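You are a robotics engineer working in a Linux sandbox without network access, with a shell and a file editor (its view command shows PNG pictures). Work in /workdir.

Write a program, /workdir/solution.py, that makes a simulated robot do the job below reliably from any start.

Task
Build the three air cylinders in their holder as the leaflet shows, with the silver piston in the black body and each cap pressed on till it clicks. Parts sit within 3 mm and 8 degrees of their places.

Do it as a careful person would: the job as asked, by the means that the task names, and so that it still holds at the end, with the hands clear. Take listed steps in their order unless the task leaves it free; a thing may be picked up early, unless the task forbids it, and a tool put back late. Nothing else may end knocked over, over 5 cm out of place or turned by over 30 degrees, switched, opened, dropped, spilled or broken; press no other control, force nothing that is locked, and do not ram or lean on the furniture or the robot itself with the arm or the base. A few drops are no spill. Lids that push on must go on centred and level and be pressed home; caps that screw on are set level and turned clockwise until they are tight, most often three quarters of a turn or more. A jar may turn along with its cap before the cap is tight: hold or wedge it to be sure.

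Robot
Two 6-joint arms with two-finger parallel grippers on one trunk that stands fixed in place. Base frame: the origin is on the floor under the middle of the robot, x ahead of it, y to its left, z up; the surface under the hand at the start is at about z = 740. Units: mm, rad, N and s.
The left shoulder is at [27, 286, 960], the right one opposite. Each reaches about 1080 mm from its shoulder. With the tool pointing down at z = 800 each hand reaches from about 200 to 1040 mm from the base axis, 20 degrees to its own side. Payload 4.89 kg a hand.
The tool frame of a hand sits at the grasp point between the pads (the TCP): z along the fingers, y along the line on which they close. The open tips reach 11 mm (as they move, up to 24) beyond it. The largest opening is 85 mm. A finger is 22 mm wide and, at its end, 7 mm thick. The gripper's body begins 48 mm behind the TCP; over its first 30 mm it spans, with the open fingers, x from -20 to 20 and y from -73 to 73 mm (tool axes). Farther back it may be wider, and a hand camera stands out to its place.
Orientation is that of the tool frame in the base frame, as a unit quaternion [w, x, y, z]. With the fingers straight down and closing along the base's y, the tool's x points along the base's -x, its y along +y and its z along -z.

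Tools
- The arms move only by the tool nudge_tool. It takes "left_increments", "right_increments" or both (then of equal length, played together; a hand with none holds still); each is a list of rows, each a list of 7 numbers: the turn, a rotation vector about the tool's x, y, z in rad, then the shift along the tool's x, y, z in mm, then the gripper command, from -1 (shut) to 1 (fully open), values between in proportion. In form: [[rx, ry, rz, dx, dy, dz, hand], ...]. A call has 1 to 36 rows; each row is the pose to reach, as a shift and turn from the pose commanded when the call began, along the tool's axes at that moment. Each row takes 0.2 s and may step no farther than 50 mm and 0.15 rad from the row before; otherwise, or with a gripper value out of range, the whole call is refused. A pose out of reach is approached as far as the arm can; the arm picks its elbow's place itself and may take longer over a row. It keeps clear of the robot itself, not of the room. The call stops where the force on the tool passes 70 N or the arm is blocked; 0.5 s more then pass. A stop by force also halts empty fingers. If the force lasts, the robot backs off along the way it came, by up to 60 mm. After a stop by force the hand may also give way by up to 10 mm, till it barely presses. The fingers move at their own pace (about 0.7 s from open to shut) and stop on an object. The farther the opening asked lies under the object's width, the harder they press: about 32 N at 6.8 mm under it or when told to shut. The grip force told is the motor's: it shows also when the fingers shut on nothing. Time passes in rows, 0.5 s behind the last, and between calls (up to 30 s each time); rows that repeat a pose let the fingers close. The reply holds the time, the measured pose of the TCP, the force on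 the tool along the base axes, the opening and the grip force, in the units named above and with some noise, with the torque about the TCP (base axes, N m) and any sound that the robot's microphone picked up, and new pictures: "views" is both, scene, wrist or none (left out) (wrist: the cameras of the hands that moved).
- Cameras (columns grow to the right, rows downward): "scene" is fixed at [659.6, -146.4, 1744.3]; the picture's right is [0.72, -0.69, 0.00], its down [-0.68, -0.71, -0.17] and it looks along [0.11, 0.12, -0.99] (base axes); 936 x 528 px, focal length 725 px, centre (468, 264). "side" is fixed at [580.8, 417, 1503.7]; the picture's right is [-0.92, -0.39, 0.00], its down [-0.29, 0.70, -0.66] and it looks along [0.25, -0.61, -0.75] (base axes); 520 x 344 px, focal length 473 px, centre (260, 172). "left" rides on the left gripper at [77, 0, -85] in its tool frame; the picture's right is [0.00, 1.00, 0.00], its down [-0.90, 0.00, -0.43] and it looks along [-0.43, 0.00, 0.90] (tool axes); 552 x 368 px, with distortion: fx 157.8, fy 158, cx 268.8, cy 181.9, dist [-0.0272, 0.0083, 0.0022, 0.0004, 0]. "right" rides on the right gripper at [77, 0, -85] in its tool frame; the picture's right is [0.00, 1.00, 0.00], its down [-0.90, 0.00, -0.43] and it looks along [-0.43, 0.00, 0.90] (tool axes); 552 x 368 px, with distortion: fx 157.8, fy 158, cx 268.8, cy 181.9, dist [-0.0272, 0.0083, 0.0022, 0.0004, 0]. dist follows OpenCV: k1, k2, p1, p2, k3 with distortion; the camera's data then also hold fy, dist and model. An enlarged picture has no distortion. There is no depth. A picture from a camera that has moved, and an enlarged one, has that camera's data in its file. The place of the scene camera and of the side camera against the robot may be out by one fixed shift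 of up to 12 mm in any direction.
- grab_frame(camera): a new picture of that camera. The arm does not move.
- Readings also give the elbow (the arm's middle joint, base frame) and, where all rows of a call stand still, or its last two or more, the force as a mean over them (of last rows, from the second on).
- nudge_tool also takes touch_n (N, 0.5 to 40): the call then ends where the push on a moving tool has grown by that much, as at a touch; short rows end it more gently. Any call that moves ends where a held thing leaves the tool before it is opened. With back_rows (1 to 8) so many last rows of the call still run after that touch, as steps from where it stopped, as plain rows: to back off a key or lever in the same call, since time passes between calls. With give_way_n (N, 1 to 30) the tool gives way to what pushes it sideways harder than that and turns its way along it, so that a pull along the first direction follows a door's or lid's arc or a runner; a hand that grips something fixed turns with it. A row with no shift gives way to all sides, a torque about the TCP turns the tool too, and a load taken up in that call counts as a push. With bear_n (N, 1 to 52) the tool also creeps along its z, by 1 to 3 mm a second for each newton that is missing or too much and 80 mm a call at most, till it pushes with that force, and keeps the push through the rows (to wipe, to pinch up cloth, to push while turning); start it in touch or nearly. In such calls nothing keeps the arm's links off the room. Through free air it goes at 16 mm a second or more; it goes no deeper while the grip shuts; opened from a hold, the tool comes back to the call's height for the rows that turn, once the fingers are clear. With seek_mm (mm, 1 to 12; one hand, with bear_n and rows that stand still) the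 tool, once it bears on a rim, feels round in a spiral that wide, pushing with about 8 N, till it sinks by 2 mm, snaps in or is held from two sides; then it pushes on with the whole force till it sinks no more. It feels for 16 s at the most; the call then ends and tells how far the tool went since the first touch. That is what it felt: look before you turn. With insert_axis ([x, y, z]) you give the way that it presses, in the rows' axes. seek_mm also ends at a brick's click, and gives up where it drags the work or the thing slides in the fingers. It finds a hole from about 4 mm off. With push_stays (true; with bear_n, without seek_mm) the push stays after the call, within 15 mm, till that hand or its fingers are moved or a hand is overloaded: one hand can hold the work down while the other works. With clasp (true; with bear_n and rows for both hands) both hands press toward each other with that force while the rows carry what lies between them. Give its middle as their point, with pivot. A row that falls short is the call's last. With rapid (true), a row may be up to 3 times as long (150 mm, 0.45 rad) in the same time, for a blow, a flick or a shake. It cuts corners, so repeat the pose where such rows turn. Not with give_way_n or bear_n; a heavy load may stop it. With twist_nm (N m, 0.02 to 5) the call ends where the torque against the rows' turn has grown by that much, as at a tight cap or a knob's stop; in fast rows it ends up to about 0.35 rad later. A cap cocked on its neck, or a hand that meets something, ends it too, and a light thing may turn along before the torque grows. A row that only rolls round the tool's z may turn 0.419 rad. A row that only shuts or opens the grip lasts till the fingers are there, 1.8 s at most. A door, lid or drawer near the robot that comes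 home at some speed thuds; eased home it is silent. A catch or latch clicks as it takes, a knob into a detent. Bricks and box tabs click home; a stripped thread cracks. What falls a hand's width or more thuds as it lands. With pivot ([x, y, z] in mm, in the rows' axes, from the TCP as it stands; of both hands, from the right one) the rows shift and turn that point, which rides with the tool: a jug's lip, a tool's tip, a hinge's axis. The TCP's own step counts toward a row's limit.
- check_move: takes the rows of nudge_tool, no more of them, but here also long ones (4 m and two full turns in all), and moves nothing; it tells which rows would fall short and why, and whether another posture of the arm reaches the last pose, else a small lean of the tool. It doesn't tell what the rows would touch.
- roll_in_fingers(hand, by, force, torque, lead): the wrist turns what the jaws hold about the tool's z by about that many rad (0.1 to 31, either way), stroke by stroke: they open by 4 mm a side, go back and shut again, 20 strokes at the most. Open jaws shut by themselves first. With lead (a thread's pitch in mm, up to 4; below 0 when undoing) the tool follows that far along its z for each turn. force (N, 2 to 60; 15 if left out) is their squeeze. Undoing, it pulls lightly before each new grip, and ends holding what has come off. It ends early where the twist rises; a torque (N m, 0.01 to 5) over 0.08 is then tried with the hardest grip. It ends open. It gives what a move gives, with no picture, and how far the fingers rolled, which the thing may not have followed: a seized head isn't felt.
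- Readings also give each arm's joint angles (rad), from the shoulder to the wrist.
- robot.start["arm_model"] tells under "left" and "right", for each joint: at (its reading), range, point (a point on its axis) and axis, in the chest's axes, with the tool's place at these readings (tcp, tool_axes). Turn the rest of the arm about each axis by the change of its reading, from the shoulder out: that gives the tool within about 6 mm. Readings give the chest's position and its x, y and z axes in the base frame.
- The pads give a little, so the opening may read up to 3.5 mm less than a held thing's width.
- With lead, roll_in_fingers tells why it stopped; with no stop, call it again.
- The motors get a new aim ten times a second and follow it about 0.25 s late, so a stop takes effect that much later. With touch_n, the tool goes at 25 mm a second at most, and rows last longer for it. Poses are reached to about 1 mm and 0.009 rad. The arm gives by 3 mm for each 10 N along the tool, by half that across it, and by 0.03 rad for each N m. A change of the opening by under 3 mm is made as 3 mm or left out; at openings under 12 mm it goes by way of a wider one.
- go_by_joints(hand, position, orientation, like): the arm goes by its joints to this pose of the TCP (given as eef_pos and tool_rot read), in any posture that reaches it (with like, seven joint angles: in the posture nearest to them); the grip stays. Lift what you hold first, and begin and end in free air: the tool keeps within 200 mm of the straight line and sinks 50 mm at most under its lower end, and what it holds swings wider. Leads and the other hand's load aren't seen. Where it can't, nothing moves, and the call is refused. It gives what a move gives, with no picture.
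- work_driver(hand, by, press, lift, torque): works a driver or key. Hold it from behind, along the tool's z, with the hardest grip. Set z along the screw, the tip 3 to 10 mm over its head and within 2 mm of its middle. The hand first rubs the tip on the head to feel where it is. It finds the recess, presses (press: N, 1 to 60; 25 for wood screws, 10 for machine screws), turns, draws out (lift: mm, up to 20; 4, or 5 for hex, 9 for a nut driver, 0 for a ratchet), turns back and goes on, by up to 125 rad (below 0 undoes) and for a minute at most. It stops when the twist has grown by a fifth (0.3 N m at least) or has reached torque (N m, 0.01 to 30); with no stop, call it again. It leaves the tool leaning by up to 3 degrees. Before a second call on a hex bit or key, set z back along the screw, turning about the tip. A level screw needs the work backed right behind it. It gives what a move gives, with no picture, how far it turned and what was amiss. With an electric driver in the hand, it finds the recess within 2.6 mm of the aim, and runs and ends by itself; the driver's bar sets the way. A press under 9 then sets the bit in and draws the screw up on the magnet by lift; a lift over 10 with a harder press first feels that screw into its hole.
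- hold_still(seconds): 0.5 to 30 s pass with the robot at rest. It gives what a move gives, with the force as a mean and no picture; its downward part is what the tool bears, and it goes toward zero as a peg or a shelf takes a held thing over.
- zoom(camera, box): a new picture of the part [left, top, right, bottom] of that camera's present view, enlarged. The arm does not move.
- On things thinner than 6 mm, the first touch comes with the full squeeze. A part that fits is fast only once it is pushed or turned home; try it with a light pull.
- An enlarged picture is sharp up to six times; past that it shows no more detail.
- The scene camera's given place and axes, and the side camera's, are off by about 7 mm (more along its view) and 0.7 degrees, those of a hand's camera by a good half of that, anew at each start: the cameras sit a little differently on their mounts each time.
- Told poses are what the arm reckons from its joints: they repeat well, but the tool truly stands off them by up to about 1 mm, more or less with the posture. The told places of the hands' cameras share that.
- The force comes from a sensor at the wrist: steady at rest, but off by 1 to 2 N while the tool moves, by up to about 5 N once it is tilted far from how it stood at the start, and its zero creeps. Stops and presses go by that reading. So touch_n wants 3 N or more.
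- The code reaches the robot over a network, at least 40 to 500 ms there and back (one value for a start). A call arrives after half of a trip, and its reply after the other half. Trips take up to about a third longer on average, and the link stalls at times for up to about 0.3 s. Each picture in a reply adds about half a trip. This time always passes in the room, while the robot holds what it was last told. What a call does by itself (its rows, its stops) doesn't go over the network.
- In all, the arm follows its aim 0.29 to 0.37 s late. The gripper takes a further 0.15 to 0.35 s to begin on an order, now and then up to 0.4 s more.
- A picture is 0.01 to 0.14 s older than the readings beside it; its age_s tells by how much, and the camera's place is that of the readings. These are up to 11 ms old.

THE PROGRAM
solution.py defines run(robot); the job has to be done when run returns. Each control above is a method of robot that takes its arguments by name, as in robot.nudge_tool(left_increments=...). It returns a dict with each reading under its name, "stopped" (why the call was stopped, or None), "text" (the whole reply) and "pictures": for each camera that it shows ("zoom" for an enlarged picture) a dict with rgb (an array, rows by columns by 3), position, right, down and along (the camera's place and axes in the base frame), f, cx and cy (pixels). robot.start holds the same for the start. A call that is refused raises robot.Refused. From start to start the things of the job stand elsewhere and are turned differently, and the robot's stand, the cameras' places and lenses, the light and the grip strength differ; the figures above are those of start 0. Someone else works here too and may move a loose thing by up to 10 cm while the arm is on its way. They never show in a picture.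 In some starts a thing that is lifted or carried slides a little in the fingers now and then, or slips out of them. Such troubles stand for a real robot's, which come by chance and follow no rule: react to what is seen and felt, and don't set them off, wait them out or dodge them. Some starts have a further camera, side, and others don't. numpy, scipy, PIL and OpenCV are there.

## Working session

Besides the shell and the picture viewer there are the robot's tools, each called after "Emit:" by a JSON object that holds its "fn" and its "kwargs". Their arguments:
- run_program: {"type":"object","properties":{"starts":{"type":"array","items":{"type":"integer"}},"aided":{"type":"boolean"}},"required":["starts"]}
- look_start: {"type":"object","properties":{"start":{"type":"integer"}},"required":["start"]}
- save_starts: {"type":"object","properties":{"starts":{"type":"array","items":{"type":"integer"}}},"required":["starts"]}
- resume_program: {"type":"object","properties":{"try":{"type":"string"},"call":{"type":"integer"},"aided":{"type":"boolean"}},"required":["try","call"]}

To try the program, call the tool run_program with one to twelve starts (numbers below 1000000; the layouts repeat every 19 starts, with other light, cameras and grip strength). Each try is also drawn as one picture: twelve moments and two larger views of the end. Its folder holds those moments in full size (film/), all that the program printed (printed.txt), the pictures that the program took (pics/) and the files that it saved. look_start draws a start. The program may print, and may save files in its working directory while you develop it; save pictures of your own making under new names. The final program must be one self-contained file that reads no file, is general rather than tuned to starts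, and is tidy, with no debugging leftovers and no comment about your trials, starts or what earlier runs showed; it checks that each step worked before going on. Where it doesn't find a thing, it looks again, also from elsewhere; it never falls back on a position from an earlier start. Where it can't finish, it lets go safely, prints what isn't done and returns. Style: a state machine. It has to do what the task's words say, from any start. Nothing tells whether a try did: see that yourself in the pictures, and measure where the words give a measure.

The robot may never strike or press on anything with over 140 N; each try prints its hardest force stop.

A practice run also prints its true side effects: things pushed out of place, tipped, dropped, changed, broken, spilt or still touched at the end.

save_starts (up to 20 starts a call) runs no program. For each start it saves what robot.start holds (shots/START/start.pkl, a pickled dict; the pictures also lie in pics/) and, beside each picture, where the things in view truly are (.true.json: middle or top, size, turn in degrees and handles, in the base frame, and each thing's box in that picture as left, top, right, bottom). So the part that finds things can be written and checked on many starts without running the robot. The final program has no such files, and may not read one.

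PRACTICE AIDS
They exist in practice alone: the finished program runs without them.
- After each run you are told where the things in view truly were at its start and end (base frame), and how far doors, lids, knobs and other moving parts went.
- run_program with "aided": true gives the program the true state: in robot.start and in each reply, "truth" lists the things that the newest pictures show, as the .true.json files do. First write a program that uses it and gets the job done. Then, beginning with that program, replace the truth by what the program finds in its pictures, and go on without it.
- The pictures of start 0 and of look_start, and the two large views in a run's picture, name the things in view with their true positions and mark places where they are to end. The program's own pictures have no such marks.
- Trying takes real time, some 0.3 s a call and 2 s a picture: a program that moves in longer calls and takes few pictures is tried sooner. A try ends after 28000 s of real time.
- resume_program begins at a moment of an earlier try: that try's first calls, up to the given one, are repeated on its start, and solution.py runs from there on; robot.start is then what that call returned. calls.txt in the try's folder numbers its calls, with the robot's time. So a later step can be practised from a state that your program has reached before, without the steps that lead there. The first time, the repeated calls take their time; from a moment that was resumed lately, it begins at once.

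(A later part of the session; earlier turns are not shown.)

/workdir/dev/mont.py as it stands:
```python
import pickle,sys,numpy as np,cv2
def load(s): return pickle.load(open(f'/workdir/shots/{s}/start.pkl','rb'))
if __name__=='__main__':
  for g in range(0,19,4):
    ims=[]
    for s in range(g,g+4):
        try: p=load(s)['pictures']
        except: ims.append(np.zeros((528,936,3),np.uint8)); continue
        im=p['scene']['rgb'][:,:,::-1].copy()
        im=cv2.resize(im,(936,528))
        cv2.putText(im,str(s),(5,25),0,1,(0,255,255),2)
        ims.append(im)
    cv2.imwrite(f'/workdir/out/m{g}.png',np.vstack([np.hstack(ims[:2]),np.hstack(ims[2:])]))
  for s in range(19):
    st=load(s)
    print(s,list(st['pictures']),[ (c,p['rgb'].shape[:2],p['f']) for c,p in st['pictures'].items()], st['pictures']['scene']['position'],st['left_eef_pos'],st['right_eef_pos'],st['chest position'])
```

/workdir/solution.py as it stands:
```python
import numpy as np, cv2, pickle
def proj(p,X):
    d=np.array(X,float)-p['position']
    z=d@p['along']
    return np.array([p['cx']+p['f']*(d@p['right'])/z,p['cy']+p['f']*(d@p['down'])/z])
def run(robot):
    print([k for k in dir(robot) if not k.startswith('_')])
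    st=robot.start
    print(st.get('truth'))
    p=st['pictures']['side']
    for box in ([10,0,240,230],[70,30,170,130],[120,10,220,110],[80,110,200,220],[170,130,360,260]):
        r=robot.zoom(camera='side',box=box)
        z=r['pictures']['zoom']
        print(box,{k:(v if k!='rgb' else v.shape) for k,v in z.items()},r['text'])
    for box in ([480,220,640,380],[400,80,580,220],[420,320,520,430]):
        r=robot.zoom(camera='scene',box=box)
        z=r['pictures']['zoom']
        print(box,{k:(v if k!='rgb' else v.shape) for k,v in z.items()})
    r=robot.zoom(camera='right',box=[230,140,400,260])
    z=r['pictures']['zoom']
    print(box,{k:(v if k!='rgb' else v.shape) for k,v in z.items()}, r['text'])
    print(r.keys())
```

Emit:
{"fn": "run_program", "kwargs": {"starts": [0], "aided": true}}

```text
start 0: the program ran to its end; ended at 2 s after 9 calls; force stops 0; side effects: none; picture: runs/002_start0/film.png
truly, at the start (base frame, mm): red cylinder body middle [851.0, 107.0, 752.0], turned -11.0 degrees; black piston middle [968.0, 110.0, 760.0], turned -115.0 degrees; return spring middle [671.0, -85.0, 748.0], turned 172.0 degrees; black cylinder body middle [862.0, 34.0, 752.0], turned 92.0 degrees; silver piston middle [647.0, -187.0, 760.0], turned 137.0 degrees; return spring middle [871.0, -445.0, 748.0], turned 61.0 degrees; silver cylinder body middle [913.0, -159.0, 752.0], turned 136.0 degrees; black piston middle [670.0, -145.0, 760.0], turned 53.0 degrees; return spring middle [728.0, -143.0, 748.0], turned 128.0 degrees; blue cylinder cap middle [932.0, -40.0, 747.0], turned 69.0 degrees; blue cylinder cap middle [726.0, -288.0, 747.0], turned 116.0 degrees; blue cylinder cap middle [780.0, -115.0, 747.0], turned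 106.0 degrees; folded teal t-shirt middle [796.0, 399.0, 792.0], turned -90.0 degrees; folded teal t-shirt middle [804.0, 399.0, 771.0], turned -89.0 degrees
truly, at the end (base frame, mm): red cylinder body middle [851.0, 107.0, 752.0], turned -11.0 degrees; black piston middle [968.0, 110.0, 760.0], turned -115.0 degrees; return spring middle [671.0, -85.0, 748.0], turned 172.0 degrees; black cylinder body middle [862.0, 34.0, 752.0], turned 92.0 degrees; silver piston middle [647.0, -187.0, 760.0], turned 137.0 degrees; return spring middle [871.0, -445.0, 748.0], turned 61.0 degrees; silver cylinder body middle [913.0, -159.0, 752.0], turned 136.0 degrees; black piston middle [670.0, -145.0, 760.0], turned 53.0 degrees; return spring middle [728.0, -143.0, 748.0], turned 128.0 degrees; blue cylinder cap middle [932.0, -40.0, 747.0], turned 69.0 degrees; blue cylinder cap middle [726.0, -288.0, 747.0], turned 116.0 degrees; blue cylinder cap middle [780.0, -115.0, 747.0], turned 106.0 degrees; folded teal t-shirt middle [796.0, 399.0, 792.0], turned -90.0 degrees; folded teal t-shirt middle [804.0, 399.0, 771.0], turned -89.0 degrees
ight': array([-0.9223, -0.3865,  0.    ]), 'down': array([-0.2916,  0.6959, -0.6563]), 'along': array([ 0.2536, -0.6053, -0.7545]), 'f': 1625.6, 'cx': 741.6, 'cy': 488.5, 'age_s': 0.047, 'rgb': (344, 520, 3)} 3.44 times; it has an f, cx and cy of its own
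[120, 10, 220, 110] {'position': array([ 580.8,  417. , 1503.7]), 'right': array([-0.9223, -0.3865,  0.    ]), 'down': array([-0.2916,  0.6959, -0.6563]), 'along': array([ 0.2536, -0.6053, -0.7545]), 'f': 1625.6, 'cx': 569.6, 'cy': 557.3, 'age_s': 0.042, 'rgb': (344, 520, 3)} 3.44 times; it has an f, cx and cy of its own
[80, 110, 200, 220] {'position': array([ 580.8,  417. , 1503.7]), 'right': array([-0.9223, -0.3865,  0.    ]), 'down': array([-0.2916,  0.6959, -0.6563]), 'along': array([ 0.2536, -0.6053, -0.7545]), 'f': 1477.8, 'cx': 635.3, 'cy': 193.9, 'age_s': 0.035, 'rgb': (344, 520, 3)} 3.13 times; it has an f, cx and cy of its own
[170, 130, 360, 260] {'position': array([ 580.8,  417. , 1503.7]), 'right': array([-0.9223, -0.3865,  0.    ]), 'down': array([-0.2916,  0.6959, -0.6563]), 'along': array([ 0.2536, -0.6053, -0.7545]), 'f': 1250.5, 'cx': 246.8, 'cy': 111.1, 'age_s': 0.028, 'rgb': (344, 520, 3)} 2.65 times; it has an f, cx and cy of its own
[480, 220, 640, 380] {'position': array([ 659.6, -146.4, 1744.3]), 'right': array([ 0.7217, -0.6922,  0.    ]), 'down': array([-0.6826, -0.7117, -0.1659]), 'along': array([ 0.1149,  0.1198, -0.9861]), 'f': 2393.6, 'cx': 164.4, 'cy': 145.2, 'age_s': 0.025, 'rgb': (528, 936, 3)}
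[400, 80, 580, 220] {'position': array([ 659.6, -146.4, 1744.3]), 'right': array([ 0.7217, -0.6922,  0.    ]), 'down': array([-0.6826, -0.7117, -0.1659]), 'along': array([ 0.1149,  0.1198, -0.9861]), 'f': 2735.5, 'cx': 385.0, 'cy': 693.9, 'age_s': 0.048, 'rgb': (528, 936, 3)}
[420, 320, 520, 430] {'position': array([ 659.6, -146.4, 1744.3]), 'right': array([ 0.7217, -0.6922,  0.    ]), 'down': array([-0.6826, -0.7117, -0.1659]), 'along': array([ 0.1149,  0.1198, -0.9861]), 'f': 3481.6, 'cx': 458.4, 'cy': -268.8, 'age_s': 0.05, 'rgb': (528, 936, 3)}
[420, 320, 520, 430] {'position': array([ 532.6, -239.1, 1160.7]), 'right': array([ 1.e-03,  1.e+00, -3.e-04]), 'down': array([ 9.026e-01, -8.000e-04,  4.305e-01]), 'along': array([ 4.305e-01, -7.000e-04, -9.026e-01]), 'f': 482.7, 'cx': 131.6, 'cy': 130.8, 'age_s': 0.026, 'rgb': (372, 552, 3)} 3.06 times; it has an f, cx and cy of its own
dict_keys(['stopped', 'text', '3.06 times; it has an f, cx and cy of its own', 'truth', 'pictures'])
```

```bash
cd /workdir; ls -R runs/002_start0; head -c 5000 runs/002_start0/printed.txt; cat runs/002_start0/calls.txt
```

```text
runs/002_start0:
calls.txt
film
film.png
pics
printed.txt
solution.py

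runs/002_start0/film:
00_0s.png
01_0s.png
02_0s.png
03_0s.png
04_0s.png
05_0s.png
06_2s.png
07_2s.png
08_2s.png
09_2s.png
10_2s.png
11_2s.png

runs/002_start0/pics:
000_left.json
000_left.png
000_right.json
000_right.png
000_scene.json
000_scene.png
000_side.json
000_side.png
001_zoom.json
001_zoom.png
002_zoom.json
002_zoom.png
003_zoom.json
003_zoom.png
004_zoom.json
004_zoom.png
005_zoom.json
005_zoom.png
006_zoom.json
006_zoom.png
007_zoom.json
007_zoom.png
008_zoom.json
008_zoom.png
009_zoom.json
009_zoom.png
['Refused', 'start']
[{'name': 'red cylinder body', 'centre': [851.0, 107.0, 752.0], 'size': [40.0, 40.0, 25.0], 'yaw': -11.0, 'tilt': 0, 'foot_top_z': [740.0, 765.0]}, {'name': 'black piston', 'centre': [968.0, 110.0, 760.0], 'size': [20.0, 20.0, 40.0], 'yaw': -115.0, 'tilt': 0, 'foot_top_z': [740.0, 780.0]}, {'name': 'return spring', 'centre': [671.0, -85.0, 748.0], 'size': [15.0, 14.0, 16.0], 'yaw': 172.0, 'tilt': 0, 'foot_top_z': [740.0, 756.0]}, {'name': 'black cylinder body', 'centre': [862.0, 34.0, 752.0], 'size': [40.0, 40.0, 25.0], 'yaw': 92.0, 'tilt': 0, 'foot_top_z': [740.0, 765.0]}, {'name': 'silver piston', 'centre': [647.0, -187.0, 760.0], 'size': [16.0, 16.0, 40.0], 'yaw': 137.0, 'tilt': 0, 'foot_top_z': [740.0, 780.0]}, {'name': 'return spring', 'centre': [871.0, -445.0, 748.0], 'size': [15.0, 14.0, 16.0], 'yaw': 61.0, 'tilt': 0, 'foot_top_z': [740.0, 756.0]}, {'name': 'silver cylinder body', 'centre': [913.0, -159.0, 752.0], 'size': [40.0, 40.0, 25.0], 'yaw': 136.0, 'tilt': 0, 'foot_top_z': [740.0, 765.0]}, {'name': 'black piston', 'centre': [670.0, -145.0, 760.0], 'size': [20.0, 20.0, 40.0], 'yaw': 53.0, 'tilt': 0, 'foot_top_z': [740.0, 780.0]}, {'name': 'return spring', 'centre': [728.0, -143.0, 748.0], 'size': [15.0, 14.0, 16.0], 'yaw': 128.0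, 'tilt': 0, 'foot_top_z': [740.0, 756.0]}, {'name': 'blue cylinder cap', 'centre': [932.0, -40.0, 747.0], 'size': [40.0, 40.0, 15.0], 'yaw': 69.0, 'tilt': 0, 'foot_top_z': [740.0, 755.0]}, {'name': 'blue cylinder cap', 'centre': [726.0, -288.0, 747.0], 'size': [40.0, 40.0, 15.0], 'yaw': 116.0, 'tilt': 0, 'foot_top_z': [740.0, 755.0]}, {'name': 'blue cylinder cap', 'centre': [780.0, -115.0, 747.0], 'size': [40.0, 40.0, 15.0], 'yaw': 106.0, 'tilt': 0, 'foot_top_z': [740.0, 755.0]}, {'name': 'folded teal t-shirt', 'centre': [796.0, 399.0, 792.0], 'size': [215.0, 244.0, 21.0], 'yaw': -90.0, 'tilt': 0, 'foot_top_z': [780.0, 804.0]}, {'name': 'folded teal t-shirt', 'centre': [804.0, 399.0, 771.0], 'size': [215.0, 244.0, 21.0], 'yaw': -89.0, 'tilt': 0, 'foot_top_z': [759.0, 783.0]}]
[10, 0, 240, 230] {'position': array([ 580.8,  417. , 1503.7]), 'right': array([-0.9223, -0.3865,  0.    ]), 'down': array([-0.2916,  0.6959, -0.6563]), 'along': array([ 0.2536, -0.6053, -0.7545]), 'f': 706.8, 'cx': 388.9, 'cy': 257.3, 'age_s': 0.021, 'rgb': (344, 520, 3)} 1.50 times; it has an f, cx and cy of its own
[70, 30, 170, 130] {'position': array([ 580.8,  417. , 1503.7]), 'right': array([-0.9223, -0.3865,  0.    ]), 'down': array([-0.2916,  0.6959, -0.6563]), 'along': array([ 0.2536, -0.6053, -0.7545]), 'f': 1625.6, 'cx': 741.6, 'cy': 488.5, 'age_s': 0.047, 'rgb': (344, 520, 3)} 3.44 times; it has an f, cx and cy of its own
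[120, 10, 220, 110] {'position': array([ 580.8,  417. , 1503.7]), 'right': array([-0.9223, -0.3865,  0.    ]), 'down': array([-0.2916,  0.6959, -0.6563]), 'along': array([ 0.2536, -0.6053, -0.7545]), 'f': 1625.6, 'cx': 569.6, 'cy': 557.3, 'age_s': 0.042, 'rgb': (344, 520, 3)} 3.44 times; it has an f, cx and cy of its own
[80, 110, 200, 220] {'position': array([ 580.8,  417. , 1503.7]), 'right': array([-0.9223, -0.3865,  0.    ]), 'down': array([-0.2916,  0.6959, -0.6563]), 'along': array([ 0.2536, -0.6053, -0.7545]), 'f': 1477.8, 'cx': 635.3, 'cy': 193.9, 'age_s': 0.035, 'rgb': (344, 520, 3)} 3.13 times; it has an f, cx and cy of its own
[170, 130, 360, 260] {'position': array([ 580.8,  417. , 1503.7]), 'right': array([-0.9223, -0.3865,  0.    ]), 'down': array([-0.2916,  0.6959, -0.6563]), 'along': array([ 0.2536, -0.6053, -0.7545]), 'f': 1250.5, 'cx': 246.8, 'cy': 111.1, 'age_s': 0.028, 'rgb': (344, 520, 3)} 2.65 times; it has an f, cx and cy of its own
[480, 220, 640, 380] {'position': array([ 659.6, -146.4, 1744.3]), 'right': array([ 0.7217, -0.6922,  0.    ]), 'down': array([-0.6826, -0.7117, -0.1659]), 'along': array([ 0.1149,  0.1198, -0.9861]), 'f': 2393.6, 'cx': 164.4, 'cy': 145.2, 'age_s': 0.025, 'rgb': (528, 936, 3)}
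[400, 80, 580, 220] {'position': array([ 659.6, -146.4, 1744.3]), 'right': array([ 0.7217, -0.6922,  0.    ]), 'down': array([-0.6826, -0.7117, -0.1659]), 'along': array([ 0.1149,  0.1198, -0.9861]), 'f': 2735.5, 'cx': 385.0, 'cy': 693.9, 'age_s': 0.048, 'rgb': (528, 936, 3)}
[420, 320, 520, 430] {'position': array([ 659.6, -146.4, 1744.3]), 'right': array([ 0.7217, -0.6922,  0.    ]), 'down': array([-0.6826, -0.7117, -0.1659]), 'along': array([ 0.1149,  0.1198, -0.9861]), 'f': 3481.6, 'cx': 458.4, 'cy': -268.8, 'age_s': 0.05, 'rgb': (528, 936, 3)}
[420, 320, 520, 430] {'position': array([ 532.6, -239.1, 1160.7]), 'right': array([ 1.e-03,  1.e+00, -3.e-04]), 'down': array([ 9.026e-01, -8.000e-04,  4.305e-01]), 'along': array([ 4.305e-01, -7.000e-04, -9.026e-01]), 'f': 482.7, 'cx': 131.6, 'cy': 130.8, 'age_s': 0.026, 'rgb': (372, 552, 3)} 3.06 times; it has an f, cx and cy of its own
dict_keys(['stopped', 'text', '3.06 times; it has an f, cx and cy of its own', 'truth', 'pictures'])
1 0.1 s zoom
2 0.3 s zoom
3 0.5 s zoom
4 0.7 s zoom
5 0.8 s zoom
6 1.0 s zoom
7 1.2 s zoom
8 1.3 s zoom
9 1.5 s zoom
```

```bash
cd /workdir; python3 -c "
import cv2,numpy as np
L=[cv2.imread(f'runs/002_start0/pics/00{i}_zoom.png') for i in (2,3,4,5)]
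cv2.imwrite('out/a.png',cv2.resize(np.vstack([np.hstack(L[:2]),np.hstack(L[2:])]),None,fx=1.5,fy=1.5,interpolation=cv2.INTER_CUBIC))
L=[cv2.imread(f'runs/002_start0/pics/00{i}_zoom.png') for i in (6,7,8)]
L.append(cv2.resize(cv2.imread('runs/002_start0/pics/009_zoom.png'),(936,528)))
cv2.imwrite('out/b.png',np.vstack([np.hstack(L[:2]),np.hstack(L[2:])]))
"
```

```text
(no output)
```

View /workdir/out/a.png

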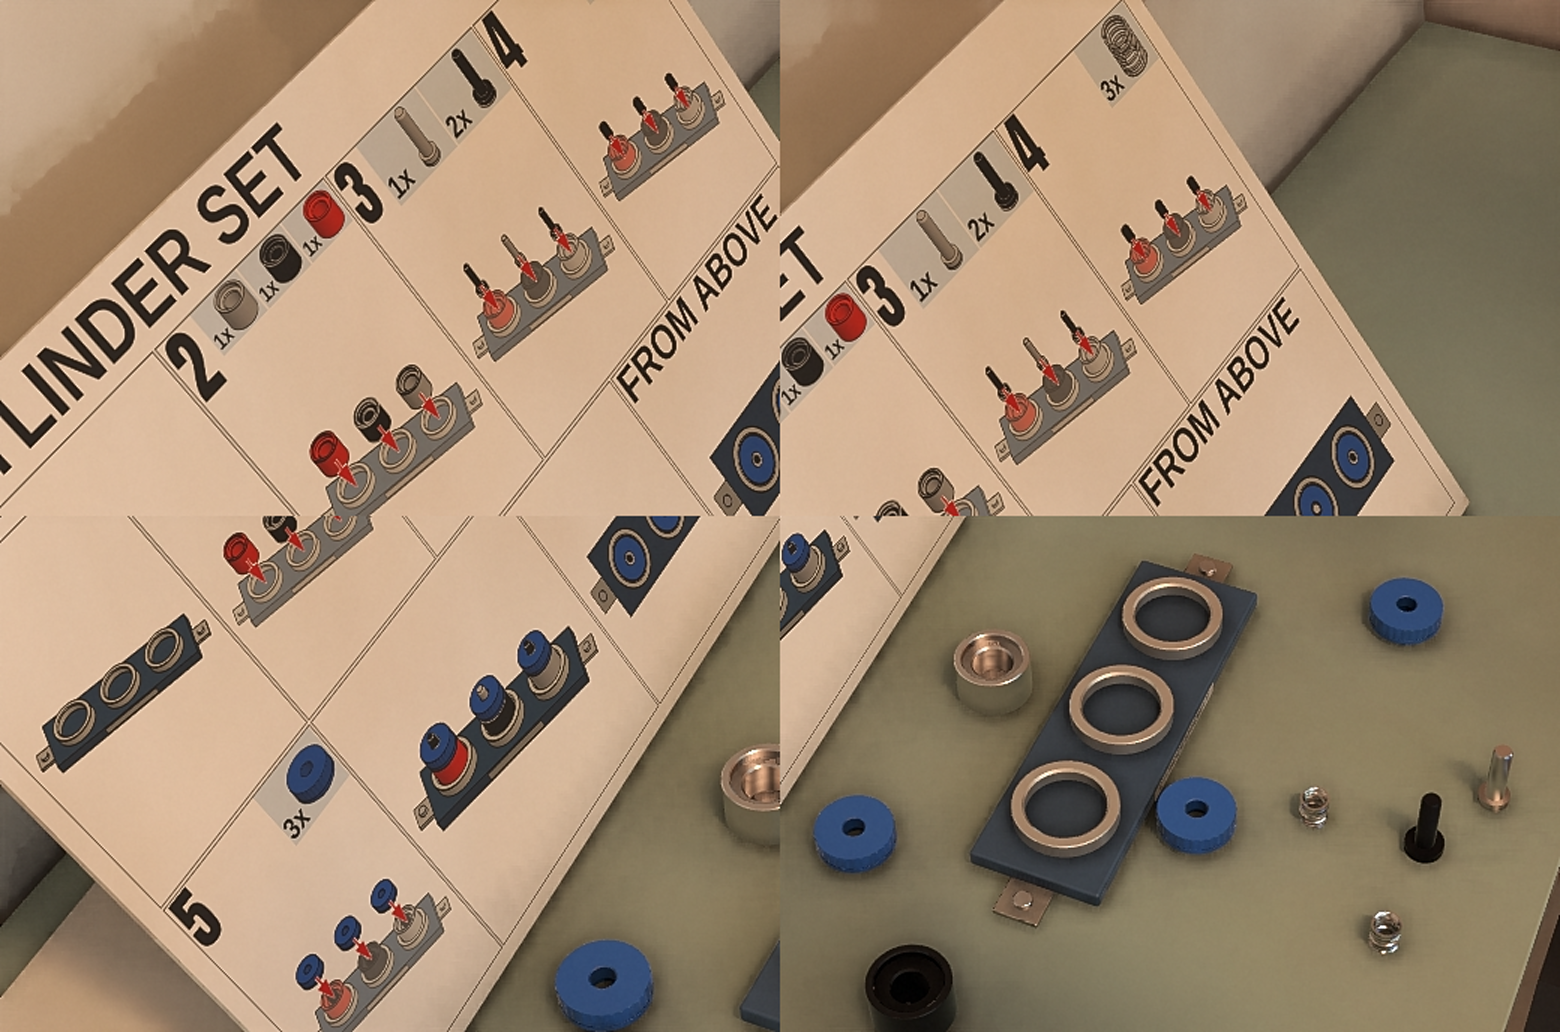

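View /workdir/out/b.png

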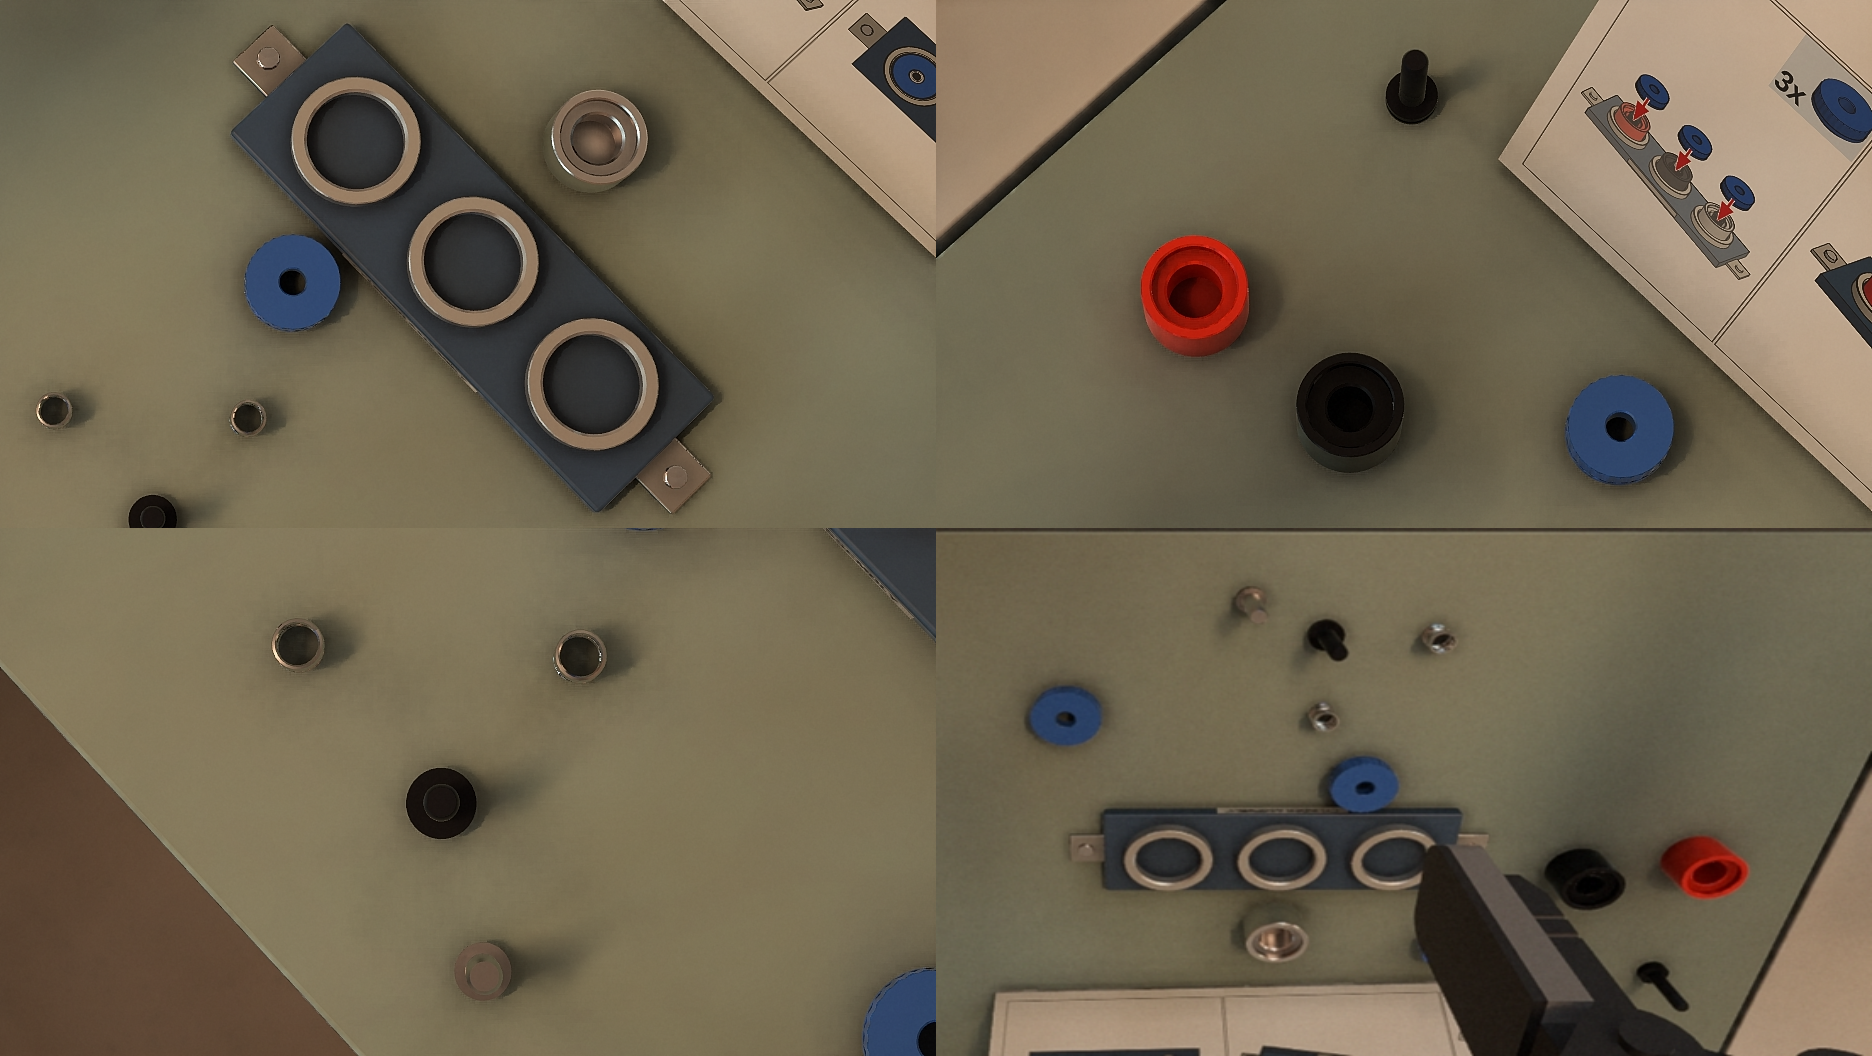

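View /workdir/runs/002_start0/film.png

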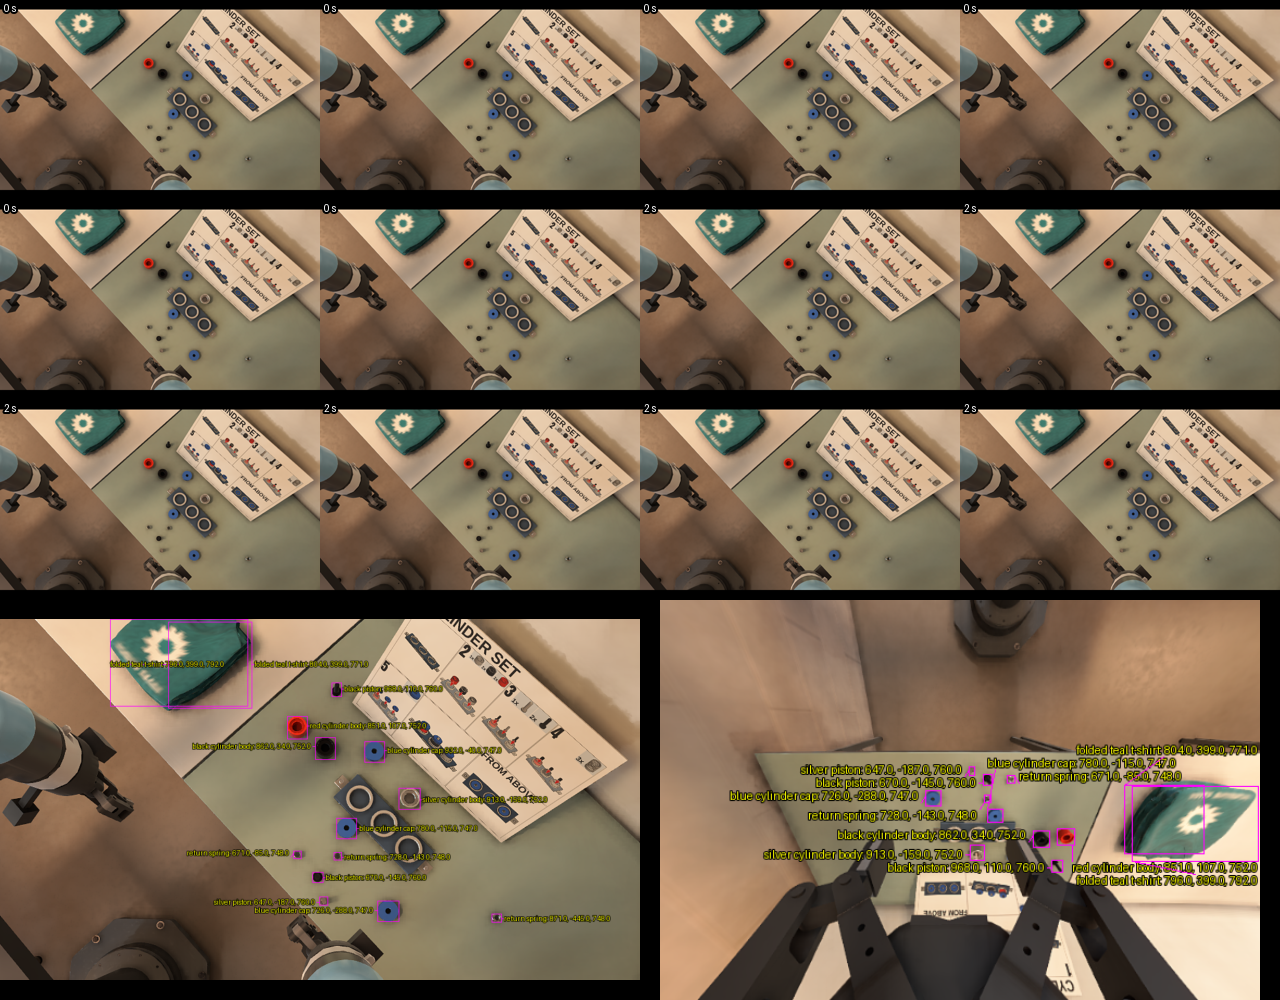

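```bash
cd /workdir; cat > dev/ortho.py <<'E'
import numpy as np,cv2
from mont import load
def proj(p,X):
    d=X-p['position']; z=d@p['along']
    return np.stack([p['cx']+p['f']*(d@p['right'])/z,p['cy']+p['f']*(d@p['down'])/z],-1)
def ortho(p,z=745,x=(560,1250),y=(-700,350),s=0.45):
    xs=np.arange(x[1],x[0],-1/s); ys=np.arange(y[1],y[0],-1/s)
    X=np.stack(np.broadcast_arrays(xs[:,None],ys[None],z),-1).astype(float)
    uv=proj(p,X).astype(np.float32)
    return cv2.remap(p['rgb'],uv[...,0],uv[...,1],cv2.INTER_LINEAR)
if __name__=='__main__':
    ims=[]
    for s in range(20):
        im=ortho(load(min(s,18))['pictures']['scene'])[:,:,::-1].copy()
        cv2.putText(im,str(s),(5,25),0,1,(0,255,255),2); ims.append(im)
    cv2.imwrite('/workdir/out/a.png',np.vstack([np.hstack(ims[i:i+4]) for i in range(0,20,4)]))
E
cd dev; python3 ortho.py
```

```text
(no output)
```

View /workdir/out/a.png

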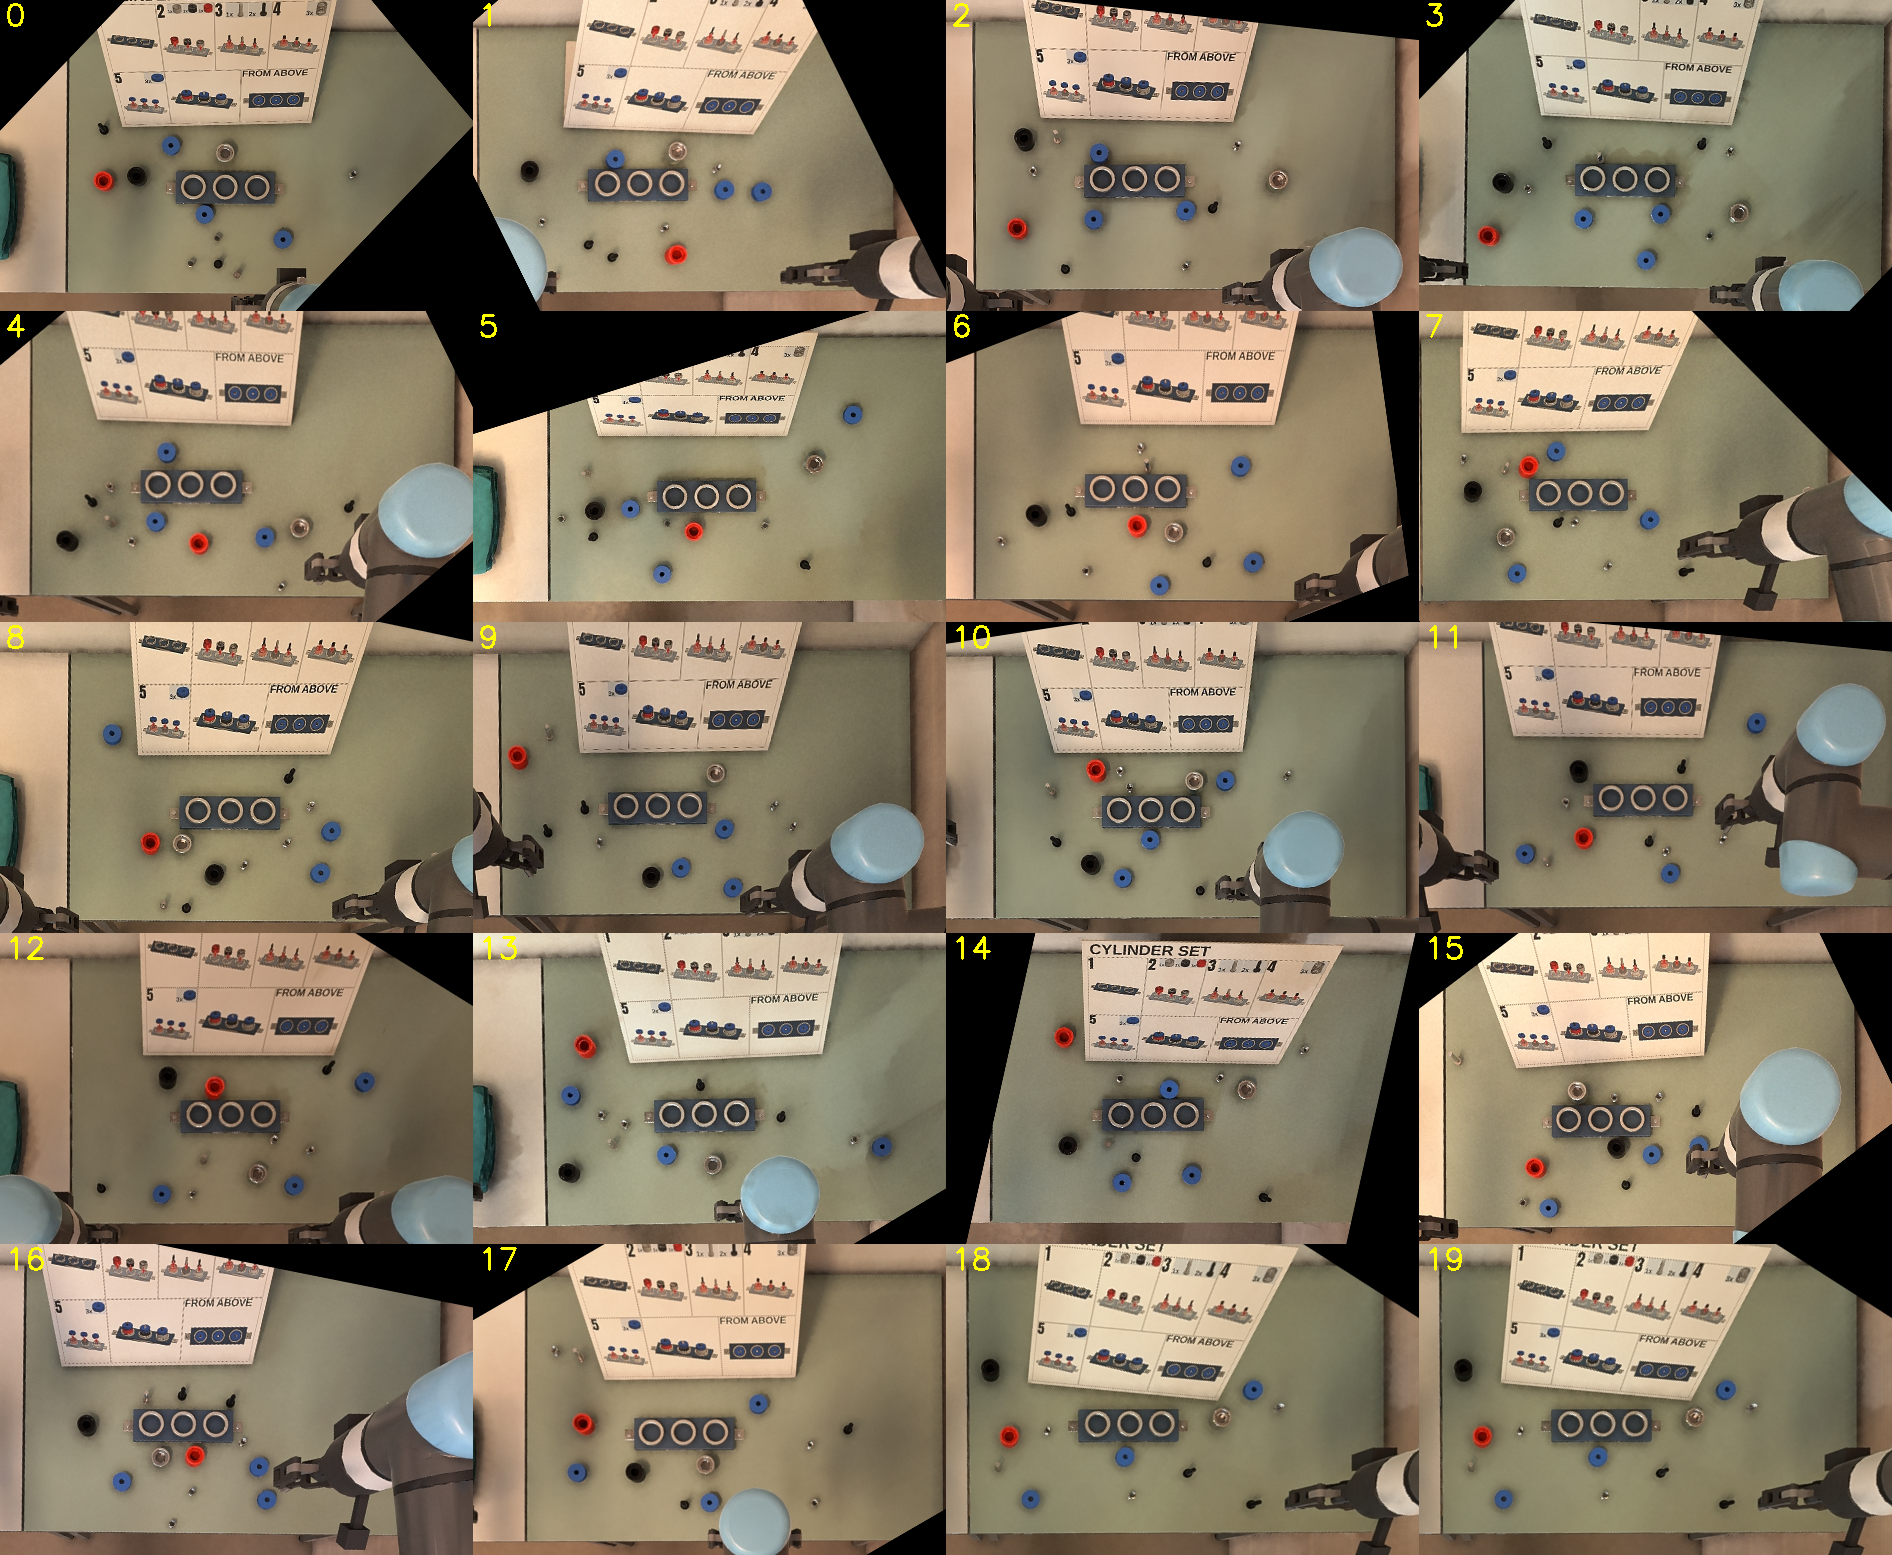

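```bash
cd /workdir; cat > dev/base.py <<'E'
import numpy as np, cv2, pickle, math
from scipy.spatial.transform import Rotation as Rot
DOWN=np.diag([-1.,1.,-1.])
def rz(a): return Rot.from_euler('z',a).as_matrix()
def qmat(q): return Rot.from_quat([q[1],q[2],q[3],q[0]]).as_matrix()
LOG=[]
class Arm:
    def __init__(s,robot,side):
        s.r=robot; s.side=side; s.cmd=1.0; s.read(robot.start)
    def read(s,r):
        k=s.side
        if k+'_eef_pos' in r:
            s.pos=np.array(r[k+'_eef_pos'],float); s.rot=qmat(r[k+'_tool_rot']); s.gap=r[k+'_finger_gap']; s.force=np.array(r[k+'_contact_force']); s.last=r
    def move(s,p=None,R=None,gap=None,step=40,hold=0,**kw):
        p=s.pos if p is None else np.array(p,float); R=s.rot if R is None else R
        if gap is not None: s.cmd=float(np.clip(gap/42.5-1,-1,1))
        d=s.rot.T@(p-s.pos); w=Rot.from_matrix(s.rot.T@R).as_rotvec()
        n=max(1,int(math.ceil(max(np.linalg.norm(d)/step,np.linalg.norm(w)/0.14))))
        rows=[[*map(float,w*(i+1)/n),*map(float,d*(i+1)/n),s.cmd] for i in range(n)]
        rows+=[rows[-1]]*hold
        r=s.r.nudge_tool(**{s.side+'_increments':rows},**kw); s.read(r); return r
    def cam(s):
        return s.pos+s.rot@[77,0,-85], s.rot@np.array([[0,-.9026,-.4305],[1,0,0],[0,-.4305,.9026]])
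    def shot(s,X,half,tag=''):
        c,M=s.cam(); d=M.T@(np.array(X,float)-c)
        u,v=268.8+157.8*d[0]/d[2],181.9+158*d[1]/d[2]
        h=max(157.8*half/d[2],368/12); w=h*1.5
        r=s.r.zoom(camera=s.side,box=[int(u-w),int(v-h),int(u+w),int(v+h)])
        z=r['pictures']['zoom']
        LOG.append(dict(tag=tag,pic=z,pos=s.pos.copy(),rot=s.rot.copy(),gap=s.gap,side=s.side,truth=r.get('truth')))
        return z
def dump(): pickle.dump(LOG,open('log.pkl','wb'))
def brief(r,k='right'): return ' | '.join(l for l in r['text'].split('\n') if not l.startswith(('left' if k=='right' else 'right','chest')) and 'elbow' not in l and 'joint' not in l)
E
cat > dev/e1.py <<'E'
def run(robot):
    a=Arm(robot,'right')
    H=np.array([832,-155,760.])
    r=a.move(H+[0,0,130],DOWN,hold=2); print(r['text'])
    for i,(d,yaw) in enumerate([((0,0,130),0),((0,0,60),0),((0,0,60),1.0),((0,0,60),-1.0),((-40,0,60),0),((40,0,60),0),((0,70,40),0),((0,-70,40),0),((0,0,100),1.5),((0,0,100),-1.5)]):
        r=a.move(H+d,rz(yaw)@DOWN,hold=2); print(d,yaw,brief(r))
        a.shot(H,75,'cal')
        r=robot.grab_frame(camera='right'); LOG.append(dict(tag='full',pic=r['pictures']['right'],pos=a.pos.copy(),rot=a.rot.copy(),gap=a.gap,side='right'))
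    print(r['text'])
    a.move([780,-380,850],DOWN)
    for g in (85,60,50,40,30,20,14,8,0):
        a.move([780,-380,785],DOWN,gap=g,hold=4)
        a.shot(a.pos,45,'fing')
        r=a.move([780,-380,740],DOWN,step=2,touch_n=4); print(g,brief(r))
        r=robot.hold_still(seconds=0.5); a.read(r); print('   ',brief(r))
    a.move([780,-380,850],DOWN)
    dump()
E
cat dev/base.py dev/e1.py > solution.py
```

```text
(no output)
```

Emit:
{"fn": "run_program", "kwargs": {"starts": [0], "aided": true}}

```text
start 0: the program ran to its end; ended at 96 s after 69 calls; force stops 0; side effects: none; picture: runs/003_start0/film.png
truly, at the start (base frame, mm): red cylinder body middle [851.0, 107.0, 752.0], turned -11.0 degrees; black piston middle [968.0, 110.0, 760.0], turned -115.0 degrees; return spring middle [671.0, -85.0, 748.0], turned 172.0 degrees; black cylinder body middle [862.0, 34.0, 752.0], turned 92.0 degrees; silver piston middle [647.0, -187.0, 760.0], turned 137.0 degrees; return spring middle [871.0, -445.0, 748.0], turned 61.0 degrees; silver cylinder body middle [913.0, -159.0, 752.0], turned 136.0 degrees; black piston middle [670.0, -145.0, 760.0], turned 53.0 degrees; return spring middle [728.0, -143.0, 748.0], turned 128.0 degrees; blue cylinder cap middle [932.0, -40.0, 747.0], turned 69.0 degrees; blue cylinder cap middle [726.0, -288.0, 747.0], turned 116.0 degrees; blue cylinder cap middle [780.0, -115.0, 747.0], turned 106.0 degrees; folded teal t-shirt middle [796.0, 399.0, 792.0], turned -90.0 degrees; folded teal t-shirt middle [804.0, 399.0, 771.0], turned -89.0 degrees
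truly, at the end (base frame, mm): red cylinder body middle [851.0, 107.0, 752.0], turned -11.0 degrees; black piston middle [968.0, 110.0, 760.0], turned -115.0 degrees; return spring middle [671.0, -85.0, 748.0], turned 172.0 degrees; black cylinder body middle [862.0, 34.0, 752.0], turned 92.0 degrees; silver piston middle [647.0, -187.0, 760.0], turned 137.0 degrees; return spring middle [871.0, -445.0, 748.0], turned 61.0 degrees; silver cylinder body middle [913.0, -159.0, 752.0], turned 136.0 degrees; black piston middle [670.0, -145.0, 760.0], turned 53.0 degrees; return spring middle [728.0, -143.0, 748.0], turned 128.0 degrees; blue cylinder cap middle [932.0, -40.0, 747.0], turned 69.0 degrees; blue cylinder cap middle [726.0, -288.0, 747.0], turned 116.0 degrees; blue cylinder cap middle [780.0, -115.0, 747.0], turned 106.0 degrees; leaflet middle [1077.0, -138.0, 873.0], turned -88.0 degrees; folded teal t-shirt middle [796.0, 399.0, 792.0], turned -90.0 degrees; folded teal t-shirt middle [804.0, 399.0, 771.0], turned -89.0 degrees
-0.14, 0.0, 0.01] | right_finger_gap: 20.3 | right_grip_force: 0.0 | stopped in row 13 (right hand): the force on the tool changed by as much as was asked; the commanded pose now lies on the row's line, as far along as the tool got
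    time: 75.9 | right_eef_pos: [780.3, -379.9, 764.2] | right_tool_rot: [-0.003, -0.002, 1.0, 0.0] | right_contact_force: [-0.6, 0.8, 0.5] | right_mean force: [-0.09, 0.61, 0.46] | right_wrist_torque: [-0.13, -0.07, 0.01] | right_finger_gap: 20.3 | right_grip_force: 0.2
14 time: 81.1 | right_eef_pos: [779.8, -380.1, 764.4] | right_tool_rot: [0.003, 0.001, 1.0, 0.0] | right_contact_force: [-0.3, 0.1, -0.1] | right_wrist_torque: [-0.02, -0.04, 0.01] | right_finger_gap: 14.3 | right_grip_force: 0.1 | stopped in row 13 (right hand): the force on the tool changed by as much as was asked; the commanded pose now lies on the row's line, as far along as the tool got
    time: 82.3 | right_eef_pos: [779.8, -380.1, 764.4] | right_tool_rot: [0.003, 0.001, 1.0, 0.0] | right_contact_force: [-0.1, 0.4, 0.2] | right_mean force: [-0.27, 0.4, 0.16] | right_wrist_torque: [-0.07, -0.01, 0.02] | right_finger_gap: 14.3 | right_grip_force: 0.1
8 time: 87.4 | right_eef_pos: [780.3, -380.3, 764.4] | right_tool_rot: [-0.003, 0.001, 1.0, 0.0] | right_contact_force: [-0.3, 0.3, 0.4] | right_wrist_torque: [-0.04, -0.04, 0.02] | right_finger_gap: 8.8 | right_grip_force: 0.1 | stopped in row 13 (right hand): the force on the tool changed by as much as was asked; the commanded pose now lies on the row's line, as far along as the tool got
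    time: 88.5 | right_eef_pos: [779.7, -379.5, 764.5] | right_tool_rot: [-0.003, 0.001, 1.0, 0.0] | right_contact_force: [-0.5, 0.6, -0.1] | right_mean force: [-0.49, 0.37, -0.03] | right_wrist_torque: [-0.08, -0.07, 0.01] | right_finger_gap: 8.8 | right_grip_force: 0.1
0 time: 93.6 | right_eef_pos: [780.1, -380.4, 764.1] | right_tool_rot: [0.003, 0.001, 1.0, 0.001] | right_contact_force: [-0.3, 0.7, 0.6] | right_wrist_torque: [-0.1, -0.02, 0.02] | right_finger_gap: 0.0 | right_grip_force: 25.7 | stopped in row 13 (right hand): the force on the tool changed by as much as was asked; the commanded pose now lies on the row's line, as far along as the tool got
    time: 94.7 | right_eef_pos: [780.0, -380.4, 764.1] | right_tool_rot: [0.003, 0.001, 1.0, 0.001] | right_contact_force: [-0.3, 0.8, -0.1] | right_mean force: [-0.29, 0.51, 0.11] | right_wrist_torque: [-0.11, -0.03, 0.02] | right_finger_gap: 0.0 | right_grip_force: 25.8
```

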